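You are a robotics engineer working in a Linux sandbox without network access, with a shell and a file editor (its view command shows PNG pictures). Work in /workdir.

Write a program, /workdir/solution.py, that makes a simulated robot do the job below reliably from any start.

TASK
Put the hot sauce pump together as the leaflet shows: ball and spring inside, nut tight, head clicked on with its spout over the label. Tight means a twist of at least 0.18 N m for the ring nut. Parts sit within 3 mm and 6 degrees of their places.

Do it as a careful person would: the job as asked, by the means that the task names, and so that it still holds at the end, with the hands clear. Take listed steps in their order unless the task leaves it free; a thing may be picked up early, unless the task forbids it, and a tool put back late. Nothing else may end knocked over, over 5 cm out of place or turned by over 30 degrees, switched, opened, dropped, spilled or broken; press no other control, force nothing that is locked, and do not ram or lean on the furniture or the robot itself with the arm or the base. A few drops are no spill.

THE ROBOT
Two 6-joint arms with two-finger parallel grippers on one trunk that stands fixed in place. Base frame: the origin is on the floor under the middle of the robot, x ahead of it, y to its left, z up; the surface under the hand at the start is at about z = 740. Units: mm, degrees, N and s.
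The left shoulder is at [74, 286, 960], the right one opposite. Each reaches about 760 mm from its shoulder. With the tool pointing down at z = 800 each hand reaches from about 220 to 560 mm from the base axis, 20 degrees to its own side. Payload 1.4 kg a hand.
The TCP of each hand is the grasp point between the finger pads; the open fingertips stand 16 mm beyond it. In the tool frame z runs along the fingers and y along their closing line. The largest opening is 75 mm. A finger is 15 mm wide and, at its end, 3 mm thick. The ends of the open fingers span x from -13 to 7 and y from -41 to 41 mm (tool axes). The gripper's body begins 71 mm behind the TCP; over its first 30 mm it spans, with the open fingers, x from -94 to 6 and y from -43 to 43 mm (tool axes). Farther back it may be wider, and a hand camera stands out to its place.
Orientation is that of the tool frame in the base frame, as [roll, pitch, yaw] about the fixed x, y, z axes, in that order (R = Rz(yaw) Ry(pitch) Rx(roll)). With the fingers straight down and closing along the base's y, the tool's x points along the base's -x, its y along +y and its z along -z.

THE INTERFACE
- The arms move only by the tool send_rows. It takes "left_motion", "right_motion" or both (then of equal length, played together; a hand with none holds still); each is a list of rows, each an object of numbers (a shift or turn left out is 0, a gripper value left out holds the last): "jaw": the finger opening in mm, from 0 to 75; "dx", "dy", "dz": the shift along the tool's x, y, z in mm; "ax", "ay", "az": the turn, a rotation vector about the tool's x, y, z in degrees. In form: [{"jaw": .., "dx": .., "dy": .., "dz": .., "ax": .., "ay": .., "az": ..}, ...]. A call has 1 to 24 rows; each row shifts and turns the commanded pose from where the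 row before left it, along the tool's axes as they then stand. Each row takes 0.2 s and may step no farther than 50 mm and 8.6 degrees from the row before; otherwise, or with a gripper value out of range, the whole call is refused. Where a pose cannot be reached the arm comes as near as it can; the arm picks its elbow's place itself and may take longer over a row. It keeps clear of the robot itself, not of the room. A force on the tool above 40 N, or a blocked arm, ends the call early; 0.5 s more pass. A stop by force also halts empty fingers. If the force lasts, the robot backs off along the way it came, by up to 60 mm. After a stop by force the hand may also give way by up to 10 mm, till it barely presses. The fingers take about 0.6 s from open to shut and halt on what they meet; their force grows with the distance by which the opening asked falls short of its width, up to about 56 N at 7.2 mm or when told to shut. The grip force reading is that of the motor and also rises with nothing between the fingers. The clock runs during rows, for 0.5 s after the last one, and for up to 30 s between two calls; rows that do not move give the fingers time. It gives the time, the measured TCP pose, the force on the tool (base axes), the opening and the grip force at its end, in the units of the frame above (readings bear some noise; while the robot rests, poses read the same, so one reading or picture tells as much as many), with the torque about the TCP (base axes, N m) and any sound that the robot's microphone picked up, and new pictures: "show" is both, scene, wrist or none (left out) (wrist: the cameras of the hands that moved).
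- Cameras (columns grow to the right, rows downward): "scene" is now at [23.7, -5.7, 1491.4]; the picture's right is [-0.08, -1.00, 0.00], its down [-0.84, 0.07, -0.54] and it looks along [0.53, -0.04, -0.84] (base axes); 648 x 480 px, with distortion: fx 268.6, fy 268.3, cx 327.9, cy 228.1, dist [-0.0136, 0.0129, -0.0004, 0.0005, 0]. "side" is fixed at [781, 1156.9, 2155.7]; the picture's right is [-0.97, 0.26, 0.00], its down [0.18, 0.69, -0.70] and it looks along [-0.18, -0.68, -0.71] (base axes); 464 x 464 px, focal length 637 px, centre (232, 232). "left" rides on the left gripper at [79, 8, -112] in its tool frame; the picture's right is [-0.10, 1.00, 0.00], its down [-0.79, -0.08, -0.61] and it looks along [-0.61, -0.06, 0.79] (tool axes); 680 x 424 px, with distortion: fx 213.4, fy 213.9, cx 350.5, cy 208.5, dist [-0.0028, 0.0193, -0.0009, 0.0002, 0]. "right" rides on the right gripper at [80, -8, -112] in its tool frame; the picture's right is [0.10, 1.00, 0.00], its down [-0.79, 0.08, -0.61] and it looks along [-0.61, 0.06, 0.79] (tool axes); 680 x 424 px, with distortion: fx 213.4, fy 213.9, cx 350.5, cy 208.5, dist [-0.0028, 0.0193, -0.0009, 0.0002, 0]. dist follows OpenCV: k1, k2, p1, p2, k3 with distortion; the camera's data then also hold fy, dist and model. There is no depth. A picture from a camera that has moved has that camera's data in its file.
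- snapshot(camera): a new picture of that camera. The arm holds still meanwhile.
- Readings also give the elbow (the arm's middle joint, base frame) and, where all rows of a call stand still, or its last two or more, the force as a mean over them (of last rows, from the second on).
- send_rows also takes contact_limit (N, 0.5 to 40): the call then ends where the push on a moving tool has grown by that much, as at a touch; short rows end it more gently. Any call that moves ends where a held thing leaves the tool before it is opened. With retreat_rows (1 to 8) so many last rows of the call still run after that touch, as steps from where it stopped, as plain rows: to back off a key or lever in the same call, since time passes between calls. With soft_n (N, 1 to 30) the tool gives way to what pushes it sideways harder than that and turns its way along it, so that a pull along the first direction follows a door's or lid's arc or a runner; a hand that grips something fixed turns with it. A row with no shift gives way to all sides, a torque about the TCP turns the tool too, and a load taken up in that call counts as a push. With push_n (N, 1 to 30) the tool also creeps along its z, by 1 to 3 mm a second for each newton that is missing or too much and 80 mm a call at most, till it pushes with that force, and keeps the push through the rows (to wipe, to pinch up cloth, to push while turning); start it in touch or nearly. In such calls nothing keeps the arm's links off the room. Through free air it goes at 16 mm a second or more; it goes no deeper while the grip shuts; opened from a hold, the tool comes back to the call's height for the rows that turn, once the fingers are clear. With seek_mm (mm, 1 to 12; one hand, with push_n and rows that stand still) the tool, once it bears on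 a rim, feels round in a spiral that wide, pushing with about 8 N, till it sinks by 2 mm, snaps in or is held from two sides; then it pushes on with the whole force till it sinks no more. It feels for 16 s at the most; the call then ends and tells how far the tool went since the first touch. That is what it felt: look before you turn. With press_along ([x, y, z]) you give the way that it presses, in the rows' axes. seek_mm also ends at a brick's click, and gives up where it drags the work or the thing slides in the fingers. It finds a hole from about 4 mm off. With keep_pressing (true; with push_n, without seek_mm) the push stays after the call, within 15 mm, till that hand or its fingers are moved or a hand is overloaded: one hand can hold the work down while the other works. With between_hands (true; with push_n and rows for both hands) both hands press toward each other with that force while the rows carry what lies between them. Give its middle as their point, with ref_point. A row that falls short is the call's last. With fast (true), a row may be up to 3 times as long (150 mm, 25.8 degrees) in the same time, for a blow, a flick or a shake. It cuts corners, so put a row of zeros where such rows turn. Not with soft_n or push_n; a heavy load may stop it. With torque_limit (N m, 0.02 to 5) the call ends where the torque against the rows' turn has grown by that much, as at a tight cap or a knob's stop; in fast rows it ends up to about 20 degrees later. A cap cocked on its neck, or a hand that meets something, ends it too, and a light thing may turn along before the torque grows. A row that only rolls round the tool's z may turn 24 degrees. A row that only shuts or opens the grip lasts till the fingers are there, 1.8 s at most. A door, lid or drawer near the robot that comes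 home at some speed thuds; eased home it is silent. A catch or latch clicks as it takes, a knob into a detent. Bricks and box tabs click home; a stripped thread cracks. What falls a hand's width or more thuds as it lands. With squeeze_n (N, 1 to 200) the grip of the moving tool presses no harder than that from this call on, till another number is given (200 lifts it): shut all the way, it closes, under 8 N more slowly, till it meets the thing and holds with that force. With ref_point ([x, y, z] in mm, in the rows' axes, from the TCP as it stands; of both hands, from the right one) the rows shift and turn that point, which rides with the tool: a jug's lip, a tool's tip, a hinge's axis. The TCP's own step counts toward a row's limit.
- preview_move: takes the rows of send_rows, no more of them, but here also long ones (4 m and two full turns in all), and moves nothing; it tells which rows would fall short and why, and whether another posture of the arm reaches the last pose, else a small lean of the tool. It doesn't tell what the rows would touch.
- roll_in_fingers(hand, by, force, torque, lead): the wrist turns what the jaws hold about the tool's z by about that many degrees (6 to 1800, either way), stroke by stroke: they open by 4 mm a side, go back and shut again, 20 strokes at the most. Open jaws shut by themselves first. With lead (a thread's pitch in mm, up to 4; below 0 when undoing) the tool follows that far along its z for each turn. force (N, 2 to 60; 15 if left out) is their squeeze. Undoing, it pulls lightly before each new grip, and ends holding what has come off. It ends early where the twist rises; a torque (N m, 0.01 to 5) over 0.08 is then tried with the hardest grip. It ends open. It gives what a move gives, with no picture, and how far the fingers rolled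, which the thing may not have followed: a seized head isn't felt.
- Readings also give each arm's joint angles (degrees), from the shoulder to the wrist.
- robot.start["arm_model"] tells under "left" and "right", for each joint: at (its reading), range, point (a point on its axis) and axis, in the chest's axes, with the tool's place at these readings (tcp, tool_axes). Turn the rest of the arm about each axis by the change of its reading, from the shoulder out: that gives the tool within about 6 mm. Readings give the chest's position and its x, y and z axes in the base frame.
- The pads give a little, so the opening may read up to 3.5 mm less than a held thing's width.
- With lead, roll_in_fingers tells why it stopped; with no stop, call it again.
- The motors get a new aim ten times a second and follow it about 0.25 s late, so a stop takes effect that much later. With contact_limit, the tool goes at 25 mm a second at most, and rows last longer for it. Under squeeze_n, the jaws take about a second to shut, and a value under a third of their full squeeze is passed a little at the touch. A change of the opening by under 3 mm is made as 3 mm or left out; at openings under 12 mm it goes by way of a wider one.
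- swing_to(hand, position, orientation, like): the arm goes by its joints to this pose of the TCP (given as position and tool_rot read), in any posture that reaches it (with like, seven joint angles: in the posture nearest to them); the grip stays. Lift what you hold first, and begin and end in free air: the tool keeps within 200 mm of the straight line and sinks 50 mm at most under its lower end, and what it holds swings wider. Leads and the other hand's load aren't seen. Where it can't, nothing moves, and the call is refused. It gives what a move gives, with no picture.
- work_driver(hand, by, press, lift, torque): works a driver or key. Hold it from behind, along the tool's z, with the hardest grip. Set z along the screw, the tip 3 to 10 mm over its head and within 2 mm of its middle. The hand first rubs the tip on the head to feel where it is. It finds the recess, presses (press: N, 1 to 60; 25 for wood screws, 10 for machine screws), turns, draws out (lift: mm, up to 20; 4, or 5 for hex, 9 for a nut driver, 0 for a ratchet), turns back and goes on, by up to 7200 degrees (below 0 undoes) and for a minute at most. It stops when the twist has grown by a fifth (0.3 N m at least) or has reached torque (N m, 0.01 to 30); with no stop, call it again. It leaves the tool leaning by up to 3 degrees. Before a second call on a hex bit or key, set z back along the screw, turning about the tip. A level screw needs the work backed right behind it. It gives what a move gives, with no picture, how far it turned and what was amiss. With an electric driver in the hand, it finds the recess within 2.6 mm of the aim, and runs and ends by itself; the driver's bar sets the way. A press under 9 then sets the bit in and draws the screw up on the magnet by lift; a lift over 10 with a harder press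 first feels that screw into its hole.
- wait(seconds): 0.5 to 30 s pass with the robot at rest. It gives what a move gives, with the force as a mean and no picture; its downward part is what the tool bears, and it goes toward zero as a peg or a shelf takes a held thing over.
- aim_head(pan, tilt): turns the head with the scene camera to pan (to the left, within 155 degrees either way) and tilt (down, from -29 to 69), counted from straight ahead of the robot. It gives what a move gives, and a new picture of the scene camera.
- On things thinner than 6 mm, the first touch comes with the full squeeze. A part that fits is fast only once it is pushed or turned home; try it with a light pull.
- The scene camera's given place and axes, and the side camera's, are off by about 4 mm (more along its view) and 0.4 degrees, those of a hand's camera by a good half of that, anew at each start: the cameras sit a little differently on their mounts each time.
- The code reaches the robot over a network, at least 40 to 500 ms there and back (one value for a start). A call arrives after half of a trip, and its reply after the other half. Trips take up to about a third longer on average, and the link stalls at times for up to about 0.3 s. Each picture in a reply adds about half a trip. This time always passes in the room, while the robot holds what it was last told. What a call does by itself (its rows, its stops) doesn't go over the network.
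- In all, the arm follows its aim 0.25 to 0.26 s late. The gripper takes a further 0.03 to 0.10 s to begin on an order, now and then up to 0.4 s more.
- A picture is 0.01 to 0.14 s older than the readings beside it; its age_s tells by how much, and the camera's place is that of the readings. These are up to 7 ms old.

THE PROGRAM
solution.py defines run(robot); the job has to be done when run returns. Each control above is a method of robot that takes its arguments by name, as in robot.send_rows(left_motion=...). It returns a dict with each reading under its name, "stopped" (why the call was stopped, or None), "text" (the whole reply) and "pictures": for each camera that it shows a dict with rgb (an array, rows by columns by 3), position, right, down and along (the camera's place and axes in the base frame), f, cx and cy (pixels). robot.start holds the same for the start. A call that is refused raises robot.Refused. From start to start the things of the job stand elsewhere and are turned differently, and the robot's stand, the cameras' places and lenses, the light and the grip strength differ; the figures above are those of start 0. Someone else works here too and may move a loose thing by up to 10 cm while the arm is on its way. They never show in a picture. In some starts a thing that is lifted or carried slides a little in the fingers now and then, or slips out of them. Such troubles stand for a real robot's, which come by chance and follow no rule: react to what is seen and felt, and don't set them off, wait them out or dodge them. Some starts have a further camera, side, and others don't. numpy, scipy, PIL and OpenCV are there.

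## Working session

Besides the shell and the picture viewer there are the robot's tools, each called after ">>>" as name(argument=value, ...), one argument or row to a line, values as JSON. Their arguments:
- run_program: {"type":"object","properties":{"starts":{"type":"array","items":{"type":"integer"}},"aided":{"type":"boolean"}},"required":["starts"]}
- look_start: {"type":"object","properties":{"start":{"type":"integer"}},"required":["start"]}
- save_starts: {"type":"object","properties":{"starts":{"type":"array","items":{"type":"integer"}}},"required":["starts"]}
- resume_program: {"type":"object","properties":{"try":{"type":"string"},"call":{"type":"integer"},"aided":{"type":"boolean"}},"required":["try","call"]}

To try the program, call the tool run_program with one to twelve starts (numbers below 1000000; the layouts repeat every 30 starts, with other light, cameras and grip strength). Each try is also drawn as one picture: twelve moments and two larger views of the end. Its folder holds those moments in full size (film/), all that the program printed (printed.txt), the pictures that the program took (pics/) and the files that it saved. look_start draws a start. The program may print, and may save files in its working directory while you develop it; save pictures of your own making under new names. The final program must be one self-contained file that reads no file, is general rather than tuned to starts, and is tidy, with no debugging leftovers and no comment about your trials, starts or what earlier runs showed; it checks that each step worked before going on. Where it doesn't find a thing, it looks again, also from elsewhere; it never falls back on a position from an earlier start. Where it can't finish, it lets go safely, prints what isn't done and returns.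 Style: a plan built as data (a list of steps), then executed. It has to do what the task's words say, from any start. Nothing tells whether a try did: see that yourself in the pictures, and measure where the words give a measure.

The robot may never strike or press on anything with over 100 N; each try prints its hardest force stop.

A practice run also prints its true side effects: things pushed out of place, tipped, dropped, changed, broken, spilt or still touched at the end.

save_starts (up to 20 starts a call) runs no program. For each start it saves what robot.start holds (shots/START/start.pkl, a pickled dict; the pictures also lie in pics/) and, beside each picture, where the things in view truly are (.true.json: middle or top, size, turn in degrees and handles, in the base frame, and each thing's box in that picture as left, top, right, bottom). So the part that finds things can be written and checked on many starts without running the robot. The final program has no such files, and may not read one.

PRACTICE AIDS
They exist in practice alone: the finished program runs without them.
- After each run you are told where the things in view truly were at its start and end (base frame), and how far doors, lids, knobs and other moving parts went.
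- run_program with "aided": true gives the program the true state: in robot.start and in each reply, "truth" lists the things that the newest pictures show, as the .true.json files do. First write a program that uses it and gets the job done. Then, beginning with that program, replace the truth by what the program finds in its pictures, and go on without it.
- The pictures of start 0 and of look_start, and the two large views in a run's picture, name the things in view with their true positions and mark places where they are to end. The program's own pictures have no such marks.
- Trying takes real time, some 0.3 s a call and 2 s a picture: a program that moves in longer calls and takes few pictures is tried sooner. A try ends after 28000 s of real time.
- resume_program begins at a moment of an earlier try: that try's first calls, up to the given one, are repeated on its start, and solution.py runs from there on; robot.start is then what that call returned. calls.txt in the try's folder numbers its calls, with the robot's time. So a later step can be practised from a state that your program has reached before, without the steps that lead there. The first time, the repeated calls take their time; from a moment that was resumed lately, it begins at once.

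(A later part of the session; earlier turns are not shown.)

```bash
cd /workdir && cat src/m_assembly.py src/n_main.py
```

```text
# --------------------------------------------------------------------------- putting the pump together

BLOCKED = 5.2           # a part that stays this far above its aim rests on something
JUST_RELEASED = (1.5, 1.5, 3.0, 1.5, 1.5, 3.0)
ON_THE_RIM = (2.5, 2.5, 2.5, 2.5, 2.5, 1.0)
LID_LEAN = 1.8          # a lid that leans more than this has an edge on the jar's rim
CLEAR_FIT = 0.48
SEATED = (0.6, 0.6, 0.3, 0.2, 0.2, 4.0)
# Parts whose outline is lost in the barrel: the radius and height of a ring in there that each of them lights up,
# and how bright that ring is then at least, against the barrel's wall.
INSIDE = {BALL: (3.0, 18.0, 0.4), SPRING: (11.5, 29.0, 0.54)}
NUT_TORQUE = 0.25
NUT_GUARD = 0.4
NUT_PITCH = 3.0
NUT_SQUEEZE = 25.0
NUT_PRESS = 8.0
NUT_STROKE = 120.0
NUT_LAST_STROKE = 40.0
NUT_LEVELS = (25.0, 16.0)       # on the thread's start, and home
HEAD_PUSHES = (10, 16, 21, 25, 29, 33, 37, 44, 52, 60)
SPOUT_PLAY = 2.5
HEAD_LEANS = (1.8, 2.3, math.inf, math.inf)     # how far the head may lean at each look


@dataclass
class Fitting:
    """How a part goes to its place. Each level is a height of the part's foot in the frame of its base."""
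    part: str
    base: str
    mouth: float            # the level at which it is lined up, just short of entering
    play: float             # how far off the axis it may be there
    way: tuple              # the levels that it has to get down to
    further: tuple          # levels that it is taken to if it goes freely; it drops the rest of the way
    seat: float
    guide: str = None       # the part on whose axis it is lined up, if that is not its base
    steepest: float = 20.0  # the tool's greatest tilt


class Worker(Handler):
    def __init__(self, robot):
        super().__init__(robot)
        self.released = np.zeros(3)     # how far off its seat's axis the latest part was let go
        self.entered = set()            # the parts that were last let go at their places
        self.clicked = False

    def level(self, base, height, spin=0.0, guide=None):
        """The upright pose at a level, in line with the middle of the guide's top, turned from the jar by the spin."""
        world, guide = self.world, guide or base
        place = flat(carry(world.pose(guide), KINDS[guide].height * Z)) + (world.pose(base)[2, 3] + height) * Z
        return frame(place, on_table(world.pose(JAR))[:3, :3] @ turn(spin * Z))

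    def fetch(self, fitting):
        """A move that takes a part to its place; where there is none, the part is first stood within easy reach."""
        name, last = fitting.part, (fitting.mouth, *fitting.way, *fitting.further)[-1]
        goals = [self.level(fitting.base, last, spin) for spin in np.arange(0, 360, KINDS[name].symmetry or 360)]

        def direct(pose):
            return self.planner.best_move(name, self.planner.takings(name, pose, fitting.steepest), goals, fitting.mouth - last + 20)

        for _ in range(6):
            self.locate_all()
            move = direct(self.world.pose(name))
            if move.hand:
                return move
            hands = [hand for hand in HANDS if reach_to(hand, goals[0][:3, 3]) < 450]
            self.relay(name, hands or HANDS, onward=lambda pose: direct(pose).cost)
        raise Trouble(f"the {name} cannot be brought to the jar")

    def insert(self, fitting, move):
        """Line the held part up and lower it, trying again where it catches."""
        hand, name, root = move.hand, fitting.part, self.world.root(JAR)
        spin = turn_of(self.level(JAR, 0)[:3, :3].T @ move.goal()[:3, :3])[2]

        def goal(height):
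            return self.level(fitting.base, height, spin, fitting.guide)

        def bring(height, **options):
            """Ease the part to a level; gives what it misses that by."""
            self.rig.ease(hand, self.tool_for(hand, name, goal(height)), show="wrist", **options)
            if height >= fitting.mouth:
                self.rig.learn_sag(hand)
            self.eyes.study(hand, name if name in INSIDE else None)
            self.check_hold(hand, name)
            self.note("brought", height, self.miss(name, goal(height)))
            return self.miss(name, goal(height))

        def sinks(height):
            return bring(height, pace=1.5, shake=0.9, fade=6)[2] < BLOCKED

        def feels_in(height):
            self.rig.feel_down(hand)
            self.eyes.look(hand)
            return sinks(height)

        for attempt in range(5):
            jar_seen = self.inspect(hand, name, self.tool_for(hand, name, goal(fitting.mouth + 20)))
            bring(fitting.mouth + 20, pace=10, fade=8)
            if not jar_seen and self.eyes.scores.get(root, 0) < GOOD_FIT:
                self.give_lost(root)
            for tries in range(8):
                miss = bring(fitting.mouth)
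                if norm(miss[:2]) < fitting.play * (1 + 0.1 * tries) and abs(miss[2]) < 3:
                    break
            if all(sinks(height) or ((attempt or name == HEAD) and feels_in(height)) for height in fitting.way):
                all(map(sinks, fitting.further))
                return
            bring(fitting.mouth + 20, pace=3)
        raise Trouble(f"the {name} does not go in")

    def press_home(self, hand, fitting):
        """Press the held head down, harder and harder, until it clicks on."""
        rig, name, seat = self.rig, fitting.part, self.level(fitting.base, fitting.seat)
        tool = self.tool_for(hand, name, seat)
        for push in HEAD_PUSHES:
            try:
                rig.ease(hand, tool, shake=0.3, fade=4, force=-push * Z)
            except Trouble:
                rig.anchor(hand)
            self.note("pressed", push, rig.reply[hand + "_wrist_force"], rig.sounds)
            self.check_hold(hand, name)
            if "snap" in rig.sounds or "click" in rig.sounds:
                break
        else:
            self.settle(hand, moved(tool, 9 * Z), pace=2)
            if self.miss(name, self.level(fitting.base, fitting.seat))[2] > BLOCKED:
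                raise Trouble(f"the {name} does not click on")
        self.clicked = True
        self.world.put(name, self.level(fitting.base, fitting.seat), JUST_RELEASED, fitting.base)
        rig.ease(hand, moved(tool, Z), fade=8)

    def install(self, fitting):
        """Take a part to its place and let go of it there."""
        name, world, move = fitting.part, self.world, self.fetch(fitting)
        self.note("fit", name, move.hand, move.cost, angle_between(move.grip[:3, 2], -Z))
        self.entered.discard(name)
        self.pick(name, move)
        self.rig.sounds = ""
        try:
            self.insert(fitting, move)
            if name == HEAD:
                self.press_home(move.hand, fitting)
        except Trouble:
            off_axis = flat(self.miss(name, self.level(fitting.base, 0))) if fitting.base in world.known() else 99 * X
            if self.holds(move.hand) or norm(off_axis) > 12:
                raise
            print(f"The {name} slipped out over its place.")
        seat = self.level(fitting.base, fitting.seat)
        self.released = np.clip(flat(self.miss(name, seat)), -0.8, 0.8)
        self.entered.add(name)
        self.eyes.ignored |= {name} & set(INSIDE)
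        self.let_go(move.hand, name, moved(seat, self.released), JUST_RELEASED, fitting.base)

    def shows_inside(self, name):
        """Look straight down the barrel; tells whether a part shows in it."""
        world, top, options = self.world, self.level(BARREL, 104)[:3, 3], []
        for hand in HANDS:
            axes = pointing(HEADINGS[:, None], (-10, -20)).reshape(-1, 3, 3)
            tools = frames(top + 140 * Z - axes @ world.nodes[camera_of(hand)].pose[:3, 3], axes)
            costs = self.planner.costs(hand, tools, 0, OPEN, self.planner.obstacles())
            options.append((costs.min() + 5 * self.is_parked(hand), hand, tools[costs.argmin()]))
        cost, hand, tool = min(options, key=lambda option: option[0])
        if not np.isfinite(cost):
            return False
        self.go_to(hand, tool)
        view, barrel = self.eyes.view, world.seen_from(BARREL, camera_of(hand))[0]
        radius, height, least = INSIDE[name]
        ring, wall = (sampled(view.colour, view.pixels(carry(barrel, r * spokes(24) + z * Z))).mean()
                      for r, z in ((radius, height), (14.2, 70)))
        self.note("inside", name, ring / wall, wall)
        return ring > least * wall

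    def shows_outside(self, name):
        """Tell whether the latest picture, or one of a few others, shows a part about where it should be."""
        top = carry(self.world.pose(name), (KINDS[name].height + 6) * Z)
        if self.eyes.scores.get(name, 0) < GLIMPSE:
            for stop in self.best_outlooks(top[None], 2):
                self.tour([stop])
                if self.eyes.scores.get(name, 0) > GLIMPSE:
                    break
        return self.eyes.scores.get(name, 0) > GLIMPSE

    def shows_lid(self):
        """Look at the lid until two pictures show it well, and with that how it leans; tells whether any showed it."""
        scores = []
        self.world.loosen(LID, ON_THE_RIM)
        for stop in self.best_outlooks(carry(self.world.pose(JAR), RIM), 5):
            self.tour([stop])
            scores.append(self.eyes.scores.get(LID, 0))
            self.note("lid", scores[-1], self.miss(LID, self.level(JAR, 105)))
            if sum(score > CLEAR_FIT for score in scores) == 2:
                break
        return max(scores) > GOOD_FIT

    def confirm(self, fitting):
        """Make sure that a part is seen on its seat."""
        name, world = fitting.part, self.world
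        seen = self.shows_lid() if name == LID else self.shows_inside(name) if name in INSIDE else self.shows_outside(name)
        miss = self.miss(name, self.level(fitting.base, fitting.seat))
        amiss = norm(miss[:3]) > 6 or norm(miss[3:5]) > (LID_LEAN if name == LID else 7)
        self.note("confirm", name, seen, self.eyes.scores.get(name), miss)
        self.eyes.ignored.discard(name)
        if not seen:
            self.lose(name)
            raise Trouble(f"the {name} does not show at its place")
        if (amiss and (name == LID or self.eyes.scores.get(name, 0) > CLEAR_FIT)) or (name == HEAD and not self.clicked):
            world.put(name, world.pose(name), JUST_RELEASED)
            raise Trouble(f"the {name} does not sit right")

    def fit(self, fitting):
        """Put a part in its place; one that was let go there and is nowhere else is in, even if it does not show.
        Once the lid is on, the jar and the parts are tracked by it."""
        name, world = fitting.part, self.world
        self.locate(world.root(JAR))
        if name not in self.entered or name in (LID, HEAD) or self.search(name):
            if world.nodes[name].parent != fitting.base:
                self.install(fitting)
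            if name != HEAD or not self.clicked:
                self.confirm(fitting)
        if name == LID:
            jar = on_table(world.pose(LID))
            world.put(LID, moved(jar, fitting.seat * Z), ON_TABLE)
            world.put(JAR, jar, np.full(6, 0.01), LID)
        else:
            world.put(name, moved(self.level(fitting.base, fitting.seat), self.released), SEATED, fitting.base)
        self.eyes.ignored |= {JAR, name} - {LID, BARREL, HEAD}

    def stroke_nut(self, hand, degrees):
        """Turn the nut once, bearing down so that the lid stays in the jar; tells whether its twist stopped the hand."""
        rig, start, bound = self.rig, self.rig.target(hand), False
        steady = dict(pace=24, shake=0, fade=2)
        rig.set_jaw(hand, 0, squeeze_n=NUT_SQUEEZE)
        rig.ease(hand, start, force=-NUT_PRESS * Z, **steady)
        end = start @ frame(degrees * NUT_PITCH / 360 * Z, turn(degrees * Z))
        try:
            rig.ease(hand, end, force=-NUT_PRESS * Z, torque_limit=NUT_GUARD, **steady)
        except Trouble:
            bound = True
        turned = turn_of(inverse(start) @ self.world.pose(hand))[2]
        rig.ease(hand, rig.target(hand), **steady)
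        self.release_nut(hand, turned)
        return bound

    def twist_nut(self, hand):
        """Try the full twist on the nut; tells whether it was reached."""
        reply = self.rig.take(self.rig.robot.roll_in_fingers(
            hand=hand, by=NUT_LAST_STROKE, force=NUT_SQUEEZE, torque=NUT_TORQUE, lead=NUT_PITCH))
        self.rig.lose_aim(hand)
        self.release_nut(hand, reply["fingers rolled"])
        return "twist" in (reply["stopped"] or "")

    def release_nut(self, hand, turned):
        pose = self.world.nodes[NUT].pose
        pose[2, 3] = np.clip(pose[2, 3] - turned * NUT_PITCH / 360, NUT_LEVELS[1], NUT_LEVELS[0])
        self.note("turned", turned, pose[2, 3], self.rig.sounds)
        self.rig.set_jaw(hand, OPEN)
        self.rig.anchor(hand)

    def tighten(self):
        """Screw the nut down until its twist stops the fingers twice running; if it binds early, back it off."""
        rig, world, stops = self.rig, self.world, 0
        self.locate(LID)
        hand = min(HANDS, key=lambda hand: reach_to(hand, world.pose(NUT)[:3, 3]))
        heading = bearing(world.pose(NUT)[:3, 3] - SHOULDER[hand])

        def tool(stroke, above=0.0):
            return frame(carry(world.pose(NUT), (KINDS[NUT].height + above) * Z), pointing(heading + stroke / 2, 0))

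        def centre(stroke):
            for _ in range(3):
                self.settle(hand, tool(stroke), pace=24)
                if self.eyes.scores.get(LID, 0) < GOOD_FIT:
                    self.withdraw(hand)
                    self.expect(hand, LID)
                elif norm(gap(world.pose(hand), tool(stroke))[:3]) < 2:
                    break

        def degrees_to(level):
            return (world.nodes[NUT].pose[2, 3] - level) * 360 / NUT_PITCH

        rig.set_jaw(hand, OPEN)
        self.go_to(hand, tool(0, HOVER))
        self.expect(hand, LID)
        self.settle(hand, tool(0))
        for _ in range(25):
            stroke = min(degrees_to(NUT_LEVELS[1]) - NUT_LAST_STROKE / 2, NUT_STROKE)
            last = stops or stroke < 15
            centre(NUT_LAST_STROKE if last else stroke)
            stops = stops + 1 if (self.twist_nut(hand) if last else self.stroke_nut(hand, stroke)) else 0
            if stops == 2:
                break
        cocked = stops == 2 and degrees_to(NUT_LEVELS[1]) > 400
        for _ in range(cocked * (1 - math.floor(degrees_to(NUT_LEVELS[0]) / NUT_STROKE))):
            centre(-NUT_STROKE)
            self.stroke_nut(hand, -NUT_STROKE)
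        centre(0)
        self.withdraw(hand)
        if cocked or stops < 2:
            raise Trouble("the nut binds early" if cocked else "the nut does not tighten")

    def look_across_spout(self, hand):
        """Look at the head from beside its spout; a view along the spout hides how that rises or falls."""
        head, camera = self.world.pose(HEAD), self.world.nodes[camera_of(hand)].pose[:3, 3]
        axes = pointing(HEADINGS[::3, None], (-30, -15, 0, 15, 30)).reshape(-1, 3, 3)
        tools = frames(carry(head, (0, -35, 19)) - 65 * axes[:, :, 2], axes)
        sideways = np.abs(unit(axes @ (camera - 65 * Z)) @ head[:3, 0])
        costs = self.planner.costs(hand, tools, 0, OPEN, self.planner.obstacles()) - 100 * sideways
        if np.isfinite(costs.min()):
            self.go_to(hand, tools[costs.argmin()])

    def aim_spout(self):
        """Look at the head from two sides, and set it straight while it leans or its spout is not over the label."""
        rig, world = self.rig, self.world
        for lean in HEAD_LEANS:
            self.locate(LID)
            move = self.planner.best_move(HEAD, self.planner.takings(HEAD, world.pose(HEAD), 20), [self.level(HEAD, 0)], 0)
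            if not move.hand:
                raise Trouble("neither hand can reach the head")
            world.loosen(HEAD, JUST_RELEASED)
            rig.set_jaw(move.hand, OPEN)
            self.look_across_spout(move.hand)
            self.go_to(move.hand, world.pose(HEAD) @ move.grip @ frame(-HOVER * Z))
            self.expect(move.hand, HEAD)
            height = world.nodes[HEAD].pose[2, 3]
            miss = self.miss(HEAD, self.level(LID, height))
            self.note("spout", miss, height)
            if abs(miss[5]) < SPOUT_PLAY and norm(miss[3:5]) < lean:
                return
            self.close_on(HEAD, move)
            rig.ease(move.hand, self.level(LID, height) @ inverse(world.pose(HEAD)) @ world.pose(move.hand))
            self.let_go(move.hand, HEAD, self.level(LID, height), SEATED, LID)
        raise Trouble("the spout does not stay over the label")

    def clear_hands(self):
        for hand in HANDS:
            self.park(hand)

    def give_up(self):
        self.recover()
        self.clear_hands()


# --------------------------------------------------------------------------- the job

ATTEMPTS = 10


@dataclass
class Step:
    what: str
    skill: callable
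    fitting: Fitting = None


PLAN = [
    Step("find the parts", Worker.survey),
    Step("bring the jar within reach", Worker.fetch_jar),
    Step("put the lid on the jar", Worker.fit,
         Fitting(LID, JAR, mouth=118, play=1.0, way=(106,), further=(), seat=105)),
    Step("put the barrel into the lid", Worker.fit,
         Fitting(BARREL, LID, mouth=35, play=1.2, way=(22, 9, -3, -16), further=(-35, -55), seat=-71)),
    Step("drop the ball into the barrel", Worker.fit,
         Fitting(BALL, BARREL, mouth=108, play=2.0, way=(), further=(), seat=11, steepest=30)),
    Step("put the spring into the barrel", Worker.fit,
         Fitting(SPRING, BARREL, mouth=109, play=1.0, way=(96,), further=(87,), seat=31)),
    Step("put the plunger into the barrel", Worker.fit,
         Fitting(PLUNGER, BARREL, mouth=109, play=0.7, way=(96, 84), further=(72,), seat=71)),
    Step("set the ring nut on the neck", Worker.fit,
         Fitting(NUT, LID, mouth=86, play=0.7, way=(70, 55, 38, 23), further=(), seat=25, guide=PLUNGER)),
    Step("tighten the ring nut", Worker.tighten),
    Step("put the portion collar over the rod", Worker.fit,
         Fitting(COLLAR, LID, mouth=86, play=0.8, way=(73, 56, 43), further=(37,), seat=37)),
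    Step("click the head on", Worker.fit,
         Fitting(HEAD, LID, mouth=86, play=0.6, way=(73,), further=(), seat=66, steepest=10)),
    Step("turn the spout over the label", Worker.aim_spout),
    Step("take the hands away", Worker.clear_hands),
]


def carry_out(worker, step):
    """Try a step until it works, recovering in between; tells whether it did."""
    for attempt in range(ATTEMPTS):
        try:
            if attempt:
                worker.recover()
            step.skill(worker, *[step.fitting] if step.fitting else [])
            return True
        except Exception as trouble:
            print(f"{step.what}: {trouble}")
    return False


def run(robot):
    worker = Worker(robot)
    for index, step in enumerate(PLAN):
        if not carry_out(worker, step):
            print("Not done: " + "; ".join(step.what for step in PLAN[index:]) + ".")
            carry_out(worker, Step("let go and take the hands away", Worker.give_up))
            return
    print("The pump is together.")
```

```bash
cd /workdir && cat src/a_geometry.py src/d_parts.py src/f_world.py src/g_rig.py
```

```text
import copy
import itertools
import math
from dataclasses import dataclass, replace
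from functools import cached_property

import cv2
import numpy as np
from scipy import ndimage
from scipy.spatial.transform import Rotation

# --------------------------------------------------------------------------- geometry (mm, degrees)

X, Y, Z = np.eye(3)
TABLE = 740.0


def norm(v):
    return float(np.linalg.norm(v))


def unit(v):
    v = np.asarray(v, float)
    return v / (np.linalg.norm(v, axis=-1, keepdims=True) + 1e-12)


def turn(vector):
    """Rotation matrix of a rotation vector."""
    return cv2.Rodrigues(np.radians(np.asarray(vector, float)))[0]


def turn_of(matrix):
    """Rotation vector of a rotation matrix."""
    return Rotation.from_matrix(matrix[:3, :3]).as_rotvec(degrees=True)


def frame(position=(0, 0, 0), axes=np.eye(3)):
    pose = np.eye(4)
    pose[:3, :3], pose[:3, 3] = axes, position
    return pose


def inverse(pose):
    return frame(-pose[:3, :3].T @ pose[:3, 3], pose[:3, :3].T)


def carry(pose, points):
    return np.asarray(points, float) @ pose[:3, :3].T + pose[:3, 3]


def moved(pose, shift):
    return frame(pose[:3, 3] + shift, pose[:3, :3])


def nudged(pose, step):
    """The pose shifted by step[:3] and turned about its own origin by step[3:], in the outer axes."""
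    return frame(pose[:3, 3] + step[:3], turn(step[3:]) @ pose[:3, :3])


def gap(pose, origin):
    """The step that nudges origin to pose."""
    return np.r_[pose[:3, 3] - origin[:3, 3], turn_of(pose[:3, :3] @ origin[:3, :3].T)]


def swing_onto(a, b):
    """The shortest rotation that takes direction a to direction b."""
    axis = np.cross(a, b)
    if norm(axis) < 1e-9:
        axis = np.cross(a, X if abs(unit(a)[0]) < 0.9 else Y)
    return turn(unit(axis) * angle_between(a, b))


def angle_between(a, b):
    return math.degrees(math.atan2(norm(np.cross(a, b)), np.dot(a, b)))


def bearing(v):
    return math.degrees(math.atan2(v[1], v[0]))


def toward(degrees):
    return np.array([math.cos(math.radians(degrees)), math.sin(math.radians(degrees)), 0.0])


def wrap(degrees, period=360.0):
    return (degrees + period / 2) % period - period / 2


def flat(v):
    return np.array([v[0], v[1], 0.0])


# --------------------------------------------------------------------------- the things of the job
# Each thing's frame has its origin at the middle of its foot and z up along its axis.


@dataclass
class Pinch:
    height: float               # where on the thing's axis the pads take it
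    width: float
    depth: float                # how far behind the fingertips that point lies
    floor: float = 1.0          # the fingertips stay above this height
    squeeze: float = 30.0
    out: float = 0.0            # how far along the spout that point lies instead
    endwise: bool = False       # the pads take it by its ends
    bulges: tuple = ()          # the heights of wider sections, on which the fingers must not close
    gape: float = 1.0           # the share of the usual room that the open fingers leave round it

    def point(self):
        return self.height * Z - self.out * Y


@dataclass
class Stance:
    """A way to put a thing on a level surface."""
    levels: tuple               # the heights at which it is looked for then, the lowest first
    pinches: tuple = ()
    tilt: float = 0.0           # about its x
    height: float = 0.0         # of its foot's middle
    topples: bool = False       # let go in this stance, it falls upright
    handicap: float = 0.0       # the score that its fits lose by faint inner edges


@dataclass
class Kind:
    shape: Shape
    height: float
    radius: float
    cue: str                    # what makes it stand out from the table
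    stances: list               # upright first, then each one a regrip farther from that
    symmetry: float = 0.0       # the turn about z that maps it onto itself; 0: any
    plate: float = 0.0          # the height of a flat top on which other things may stand

    @property
    def pinch(self):
        return next(iter(self.stances[0].pinches), None)


def tube(start, end, radius):
    start, end = np.array(start, float), np.array(end, float)
    return Round(radius, 0, norm(end - start), rims="", at=frame(start, swing_onto(Z, end - start)))


def socket(x, y, radius, top):
    return Round(radius, 14, top, radius - 3, rims="high", at=frame((x, y, 0)))


JAR, LID, BARREL, BALL, SPRING, PLUNGER, NUT, COLLAR, HEAD, BOARD, LEAFLET = (
    "jar", "lid", "barrel", "ball", "spring", "plunger", "nut", "collar", "head", "board", "leaflet")
KINDS = {
    LID: Kind(Shape([Block(56, 76, 8, 12, creases=False), Round(21, 12, 30, 17.1)], DARK), 30, 94, "dark",
              [Stance((11,), [Pinch(22, 42, 7, floor=13.5, squeeze=200)])], symmetry=180, plate=12),
    BOARD: Kind(Shape([Block(80, 65, 0, 14), socket(-45, 35.5, 15, 44), socket(45, 35.5, 17, 26),
                       socket(-45, -35.5, 16.5, 26)], BLUE), 44, 103, "blue", [Stance((13,))], symmetry=360, plate=14),
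    JAR: Kind(Shape([Pot(55, 75, 0, 113)], BRIGHT), 113, 93, "texture",
              [Stance((112,), [Pinch(102, 4, 8, squeeze=200)])], symmetry=180),
    LEAFLET: Kind(Shape([Block(210, 25, 0, 306, at=frame(axes=turn(-30 * X)) @ frame(25 * Y)),
                         Block(225, 120, 0, 5, at=frame(115 * Y))]), 265, 290, "white", [Stance((8,))], symmetry=360),
    NUT: Kind(Shape([Round(25.2, 0, 20.5, 21.5, mouths="low"), Round(22, 17, 20.5, 8.05, "", "high")], DARK), 21, 25, "dark",
              [Stance((18,), [Pinch(11, 50, 7, floor=2, squeeze=45)]),
               Stance((25,), [Pinch(10, 50, 7, floor=2, squeeze=45), Pinch(10.2, 20.5, -4, endwise=True)], 90, 25.2),
               Stance((18,), [Pinch(8, 50, 7, floor=-9, squeeze=45)], 180, 20.5, handicap=0.09)]),
    HEAD: Kind(Shape([Turned(((0, 0), (16.05, 0), (16, 13), (18.85, 20.2), (18.8, 26.4), (12, 28.3), (0, 29))),
                      Round(10, 0, 10, 7.3, "", "low"), tube((0, -19, 19), (0, -86, 19), 5.9),
                      tube((0, -98.25, 12), (0, -98.25, 0), 5.9)], RED), 29, 105, "red",
               [Stance((21,), [Pinch(22, 38, 10, squeeze=200)]),
                Stance((), (), -55, 14, topples=True),
                Stance((9,), [Pinch(13, 11.8, 7, floor=-9, squeeze=45, out=95), Pinch(6, 32, 6, floor=-9)], 177, 29)],
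               symmetry=360),
    COLLAR: Kind(Shape([Round(12, 0, 14, 8.3)], RED), 14, 12, "red",
                 [Stance((9,), [Pinch(7, 24, 5.5, floor=0)]),
                  Stance((10,), [Pinch(7, 24, 5, floor=0), Pinch(7, 14, 4, endwise=True)], 90, 12)]),
    BARREL: Kind(Shape([Turned(((0, -2.5), (9.2, -2.5), (11.8, 2), (11.8, 21.5), (16.4, 28), (16.4, 30))),
                        Round(16.4, 30, 101.5, 14.3, rims=""), Round(19.8, 101.5, 104, 14.3)]), 104, 20, "pale",
                 [Stance((10, 102.5, 102.5), [Pinch(102.7, 39.6, 8, squeeze=40)]),
                  Stance((13,), [Pinch(height, 32.4, 8, bulges=(103,)) for height in (58, 76, 38)], 87.3, 14.9)]),
    PLUNGER: Kind(Shape([Round(13.2, 0, 15.4), Round(6.85, 15.4, 81, rims="high")]), 81, 13, "pale",
                  [Stance((10, 45, 76), [Pinch(66, 13.8, 10, squeeze=40)]),
                   Stance((11,), [Pinch(height, 13.8, 5, squeeze=40, bulges=(2, 15)) for height in (48, 68, 30)],
                          94.5, 13.3)]),
    SPRING: Kind(Shape([Round(11.7, 1.2, 38.9)], WIRY), 40, 11.5, "texture",
                 [Stance((8, 32), [Pinch(31, 23, 9)]),
                  Stance((10,), [Pinch(22, 23, 7), Pinch(33, 23, 7), Pinch(20, 39, 5, squeeze=8, endwise=True)], 90, 11.5)]),
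    BALL: Kind(Shape([Sphere(7, frame((0, 0, 7)))], WIRY), 14, 7, "glint",
               [Stance((7,), [Pinch(7, 14, 4.5, floor=-1, squeeze=20)])]),
}
BULKY = (LID, BOARD, JAR, LEAFLET)
RIM = np.array([(x, y, 119) for x in np.linspace(-55, 55, 5) for y in np.linspace(-75, 75, 7) if abs(x) > 50 or abs(y) > 70])
LABEL = np.array([(x, -75, z) for x in np.linspace(-36, 36, 9) for z in (55, 62, 71, 78)], float)


# --------------------------------------------------------------------------- what is known, as a Kalman filter
# Its state holds each arm's joint errors (lasting offsets, and play that changes with every move),
# each camera's seat on its hand, and each thing's pose on what carries it.

JOINT_OFFSET = np.array([1.0, 1.0, 1.0, 2.2, 2.2, 2.2])
JOINT_PLAY = np.array([0.18, 0.08, 0.08, 0.1, 0.1, 0.12])
CAMERA_SEAT = (2.2, 2.2, 2.2, 0.3, 0.3, 0.3)
ON_TABLE = (8.0, 8.0, 0.15, 0.1, 0.1, 4.0)
PROPPED = (8.0, 8.0, 6.0, 7.0, 7.0, 4.0)
JOSTLED = np.array([5.0, 5.0, 0.05, 0.05, 0.05, 3.0])
SLID = np.array([2.0, 0.4, 3.0, 1.0, 6.0, 4.0])
GOOD_FIT = 0.36
GLIMPSE = 0.22
CLOSE_RANGE = 220.0     # within this the ball shows a plain outline too
WORK_AREA = np.array([(190.0, -660.0), (860.0, 560.0)])


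def camera_of(hand):
    return hand + " camera"


@dataclass
class Node:
    slot: slice
    parent: str = None
    pose: np.ndarray = None


class World:
    def __init__(self):
        names = [camera_of(hand) for hand in HANDS] + list(KINDS)
        self.nodes = {hand: Node(slice(12 * i, 12 * i + 12)) for i, hand in enumerate(HANDS)}
        self.nodes.update({name: Node(slice(24 + 6 * i, 30 + 6 * i)) for i, name in enumerate(names)})
        self.cov = np.diag(np.r_[JOINT_OFFSET, JOINT_PLAY, JOINT_OFFSET, JOINT_PLAY, np.ones(6 * len(names))] ** 2)
        self.joints = {}
        self.error = {hand: np.zeros(12) for hand in HANDS}
        self.table = WORK_AREA      # two opposite corners of the part of it that is table top

    def within_table(self, points):
        """How far inside the table's edges each point lies."""
        return np.minimum(points[..., :2] - self.table[0], self.table[1] - points[..., :2]).min(-1)

    def known(self):
        return [name for name in KINDS if self.root(name) in HANDS or self.nodes[self.root(name)].pose is not None]

    def standing(self):
        return [name for name in self.known() if self.root(name) not in HANDS]

    def held_by(self, hand):
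        return next((name for name in self.known() if self.nodes[name].parent == hand), None)

    def root(self, name):
        parent = self.nodes[name].parent
        return name if parent is None else self.root(parent)

    def posture(self, hand):
        return self.joints[hand] + self.error[hand][:6] + self.error[hand][6:]

    def pose(self, name):
        if name is None:
            return np.eye(4)
        if name in HANDS:
            return tool_pose(name, self.posture(name))
        return self.pose(self.nodes[name].parent) @ self.nodes[name].pose

    def put(self, name, pose, spread, parent=None):
        """Set a pose anew, given in the base frame, with spreads along and about its parent's axes."""
        node = self.nodes[name]
        node.parent, node.pose = parent, inverse(self.pose(parent)) @ pose
        self.cov[node.slot, :] = self.cov[:, node.slot] = 0
        self.loosen(name, spread)

    def loosen(self, name, spread):
        slot = self.nodes[name].slot
        self.cov[slot, slot] += np.diag(np.square(spread)) if np.ndim(spread) == 1 else spread

    def slacken(self, name, size=1.0):
        """Allow for an arm having bent, or for a thing having slid in the fingers or been jostled where it stands."""
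        node = self.nodes[name]
        if name in HANDS:
            self.loosen(name, size * np.r_[np.zeros(6), 2.5 * JOINT_PLAY])
        elif node.parent in HANDS:
            about_tcp = np.eye(6)
            about_tcp[:3, 3:] = np.radians(np.cross(np.eye(3), node.pose[:3, 3] - 8 * Z)).T
            self.loosen(name, about_tcp @ np.diag(np.square(size * SLID)) @ about_tcp.T)
        else:
            self.loosen(name, size * JOSTLED)

    def forget(self, name):
        self.nodes[name].parent = self.nodes[name].pose = None

    def adopt(self, other):
        self.nodes, self.cov, self.error = other.nodes, other.cov, other.error

    def arm_moved(self, hand, joints, shaken=False, drift=0.008):
        travel = np.abs(joints - self.joints.get(hand, joints))
        kept = np.r_[np.ones(6), np.exp(-(travel + 2.0 * shaken) / 0.4)]
        slot = self.nodes[hand].slot
        self.joints[hand] = joints
        self.error[hand] *= kept
        self.cov[slot, :] *= kept[:, None]
        self.cov[:, slot] *= kept
        play = np.sqrt(JOINT_PLAY ** 2 * (1 - kept[6:] ** 2) + 0.02 ** 2)
        self.loosen(hand, np.r_[np.full(6, drift * math.sqrt(travel.sum())), play])

    def revisit(self, shot):
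        """Take the arm to stand as it stood for an earlier picture."""
        self.arm_moved(shot.hand, shot.joints, drift=0.0)
        self.slacken(shot.hand, 0.7)

    def camera_at(self, shot):
        return tool_pose(shot.hand, shot.joints + self.error[shot.hand][:6]) @ self.nodes[camera_of(shot.hand)].pose

    def motion(self, name, point):
        """How a point that rides on a node shifts and turns with each element of the state."""
        rates = np.zeros((6, len(self.cov)))
        while name is not None:
            node = self.nodes[name]
            if name in HANDS:
                for i, (place, axes) in enumerate(joint_frames(name, self.posture(name))):
                    axis = joint_sign(name, i) * axes[:, JOINT_AXIS[i]]
                    column = np.r_[np.radians(np.cross(axis, point - place)), axis]
                    rates[:, node.slot.start + i] = rates[:, node.slot.start + 6 + i] = column
            else:
                axes, lever = self.pose(node.parent)[:3, :3], point - self.pose(name)[:3, 3]
                rates[:, node.slot] = np.block([[axes, np.radians(np.cross(axes.T, lever)).T], [0 * axes, axes]])
            name = node.parent
        return rates

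    def seen_from(self, name, observer):
        """A node's pose in another's frame, and how that is nudged by each element of the state."""
        pose, base = self.pose(name), self.pose(observer)
        rates = self.motion(name, pose[:3, 3]) - self.motion(observer, pose[:3, 3])
        return inverse(base) @ pose, np.kron(np.eye(2), base[:3, :3].T) @ rates

    def blockers(self, camera, name):
        """The other things that may stand in the line of sight to this one."""
        eye = self.pose(camera)
        target = carry(inverse(eye) @ self.pose(name), Z * KINDS[name].height / 2)
        found = []
        for other in self.known():
            pose = inverse(eye) @ self.pose(other)
            middle = carry(pose, Z * KINDS[other].height / 2)
            nearest = target * np.clip(middle @ target / (target @ target), 0, 1)
            sizes = [math.hypot(KINDS[n].radius, KINDS[n].height / 2) for n in (name, other)]
            if other != name and norm(middle - nearest) < sum(sizes):
                found.append((KINDS[other].shape, inverse(pose)))
        return found

    def fit(self, view, hand, name, shape=None):
        """Fit a thing where it is expected in a hand's picture."""
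        expected, rates = self.seen_from(name, camera_of(hand))
        blockers = [] if shape else self.blockers(camera_of(hand), name)
        spread = rates @ self.cov @ rates.T + self.doubt(name, expected)
        shapes = [shape or KINDS[name].shape]
        if name == BALL and norm(expected[:3, 3]) < CLOSE_RANGE:
            shapes.append(Shape(shapes[0].solids))
        return max((fit_shape(view, each, expected, spread, blockers) for each in shapes), key=lambda fit: fit.score)

    def absorb(self, hand, name, fit):
        """Take in a fit that was made just now."""
        expected, rates = self.seen_from(name, camera_of(hand))
        spread = rates @ self.cov @ rates.T + self.doubt(name, expected)
        gain = self.cov @ rates.T @ np.linalg.inv(np.eye(6) + fit.weight @ spread)
        change = gain @ fit.pull
        self.cov -= gain @ fit.weight @ rates @ self.cov
        self.cov = (self.cov + self.cov.T) / 2
        for key, node in self.nodes.items():
            if key in HANDS:
                self.error[key] += change[node.slot]
            elif node.pose is not None:
                node.pose = nudged(node.pose, change[node.slot])

    def doubt(self, name, pose):
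        """Covariance of the errors that remain in a fit however many edges it has. They grow with the range,
        and are greater for a small thing half hidden by the fingers."""
        distance, ray = norm(pose[:3, 3]), unit(pose[:3, 3])
        across, along, turned = max(distance, 120) / 900, distance / (25 if name == BALL else 80 if name == HEAD else 350), 0.15
        if self.nodes[name].parent in HANDS and name not in BULKY:
            across, along, turned = (0.8, 7.0, 3.0) if KINDS[name].shape.tint is WIRY else (0.3, 3.0, 1.5)
        doubt = np.diag(np.repeat([across, turned], 3) ** 2)
        doubt[:3, :3] += np.outer(ray, ray) * along ** 2
        return doubt


# --------------------------------------------------------------------------- moving the arms
# Postures are true joint angles; the motors are told them less the joint offsets known so far.
# The joints stick, so moves that must end accurately carry a fading shake that frees them.

STIFFNESS = np.array([1.4, 1.4, 1.4, 0.175, 0.175, 0.175])     # N m a degree
SHAKE = np.array([0.6, 1.5, -1.5, 1.4, 1.1, 2.2])
ROW_NAMES = ("dx", "dy", "dz", "ax", "ay", "az")
ROWS_A_CALL = 24
OPEN = 75.0


class Trouble(Exception):
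    """A step did not go as it should."""


def between(a, b, share):
    return nudged(a, share * gap(b, a))


class Rig:
    def __init__(self, robot, world):
        self.robot, self.world = robot, world
        self.reply, self.aim, self.goal, self.trim = None, {}, {}, {hand: np.zeros(6) for hand in HANDS}
        self.sounds = ""
        self.take(robot.start)
        for hand in HANDS:
            self.lose_aim(hand)

    def take(self, reply, shaken=None):
        self.reply = reply
        self.sounds += reply.get("text", "").partition("heard:")[2].partition("\n")[0]
        for hand in HANDS:
            self.world.arm_moved(hand, np.delete(np.array(reply[hand + "_joint angles"], float), 2), hand == shaken)
        return reply

    def width(self, hand):
        return self.reply[hand + "_width"]

    def target(self, hand):
        """The tool pose that the arm was last sent to."""
        return tool_pose(hand, self.goal[hand])

    def read_pose(self, hand):
        axes = Rotation.from_euler("xyz", self.reply[hand + "_tool_rot"], degrees=True).as_matrix()
        return frame(self.reply[hand + "_position"], axes)

    def lose_aim(self, hand):
        """After a move that the robot ended by itself, carry on from where the arm stands."""
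        self.aim[hand] = tool_pose(hand, self.world.joints[hand])
        self.goal[hand] = self.world.posture(hand)

    def motor_angles(self, hand, postures):
        return np.clip(postures - self.world.error[hand][:6] + self.trim[hand], JOINT_LOW + 0.5, JOINT_HIGH - 0.5)

    def play(self, hand, postures, extra=0.0, jaw=None, shaken=False, **options):
        """Send one row for each posture, with extra degrees on top of each."""
        postures = np.array(postures)
        rows = []
        for pose in tool_pose(hand, self.motor_angles(hand, postures) + extra):
            step = inverse(self.aim[hand]) @ pose
            count = math.ceil(max(norm(step[:3, 3]) / 48, norm(turn_of(step)) / 8.3, 0.1))
            for share in np.arange(count):
                part = inverse(between(np.eye(4), step, share / count)) @ between(np.eye(4), step, (share + 1) / count)
                rows.append(dict(zip(ROW_NAMES, map(float, np.r_[part[:3, 3], turn_of(part)]))))
            self.aim[hand] = pose
        self.goal[hand] = postures[-1]
        if jaw is not None:
            rows[0]["jaw"] = float(jaw)
        show = options.pop("show", "none")
        for first in range(0, len(rows), ROWS_A_CALL):
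            last = first + ROWS_A_CALL >= len(rows)
            reply = self.robot.send_rows(**{hand + "_motion": rows[first:first + ROWS_A_CALL]}, **options,
                                         show=show if last else "none")
            self.take(reply, hand if shaken else None)
            if reply["stopped"]:
                self.lose_aim(hand)
                raise Trouble(f"the {hand} arm stopped: {reply['stopped']}")
        return reply

    def hold(self, hand, count=1, **options):
        """Rows that leave the aim where it is."""
        row = {"dz": 0.0} if "jaw" not in options else {"jaw": float(options.pop("jaw"))}
        reply = self.take(self.robot.send_rows(**{hand + "_motion": [row] * count}, **options))
        if reply["stopped"]:
            self.lose_aim(hand)
        return reply

    def set_jaw(self, hand, opening, **options):
        """Open or shut the fingers; a stop halts them, so the order is then given again."""
        for _ in range(3):
            if not self.hold(hand, 3, jaw=np.clip(opening, 0, OPEN), **options)["stopped"]:
                break

    def anchor(self, hand):
        """Tell the robot the aim outright, so that later rows start from a known pose."""
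        angles = self.motor_angles(hand, self.goal[hand])
        pose = tool_pose(hand, angles)
        try:
            self.take(self.robot.swing_to(
                hand=hand, position=pose[:3, 3].tolist(), like=np.insert(angles, 2, 0.0).tolist(),
                orientation=Rotation.from_matrix(pose[:3, :3]).as_euler("xyz", degrees=True).tolist()))
            self.aim[hand] = pose
        except self.robot.Refused:
            pass

    def line_to(self, hand, pose, pace):
        """Postures along the straight line from the present goal to a tool pose."""
        start = self.target(hand)
        step = gap(pose, start)
        count = math.ceil(max(norm(step[:3]) / pace, norm(step[3:]) / (pace / 4), 0.1))
        postures = posture_for(hand, np.array([nudged(start, step * (i + 1) / count) for i in range(count)]))
        if room_in_joints(postures).min() < -2:
            raise Trouble(f"the {hand} arm cannot reach that far")
        return postures

    def ease(self, hand, pose, pace=6.0, shake=1.0, fade=14, force=(0, 0, 0), **options):
        """Go straight to a pose, exerting the force, under a shake that then fades out."""
        postures = self.line_to(hand, pose, pace)
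        postures = np.r_[postures, np.tile(postures[-1], (fade + 1, 1))]
        left = np.arange(len(postures))[::-1]
        beat = np.where((left[:, None] + np.array([1, 0, 0, 0, 1, 1])) // 2 % 2, 1, -1)
        size = SHAKE + (0, max(0.0, math.sin(math.radians(postures[-1, 1])) - 0.4), 0, 0, 0, 0)
        extra = shake * size * beat * np.minimum(left / fade, 1)[:, None] ** 0.8
        return self.play(hand, postures, extra + self.yielding(hand, postures[-1], force), shaken=True, **options)

    def feel_down(self, hand):
        """Let the robot feel for the hole under what the hand holds."""
        down = -self.world.pose(hand)[2, :3]
        self.hold(hand, 3, push_n=8, seek_mm=5, press_along=down.tolist())
        self.lose_aim(hand)
        self.anchor(hand)

    def learn_sag(self, hand):
        """After an eased move in free air: aim off by part of what the joints still fall short."""
        short = self.goal[hand] - self.world.joints[hand] - self.world.error[hand][:6]
        step = np.clip(short, -1.5, 1.5) * (0.3 + 0.5 * short ** 2 / (short ** 2 + 0.3))
        self.trim[hand] = np.clip(self.trim[hand] + step, -2.5, 2.5)

    def yielding(self, hand, posture, force):
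        """Degrees by which to aim beyond a posture so that the TCP exerts this force."""
        tcp = tool_pose(hand, posture)[:3, 3]
        torques = [joint_sign(hand, i) * axes[:, JOINT_AXIS[i]] @ np.cross(tcp - place, force) / 1000
                   for i, (place, axes) in enumerate(joint_frames(hand, posture))]
        return torques / STIFFNESS
```

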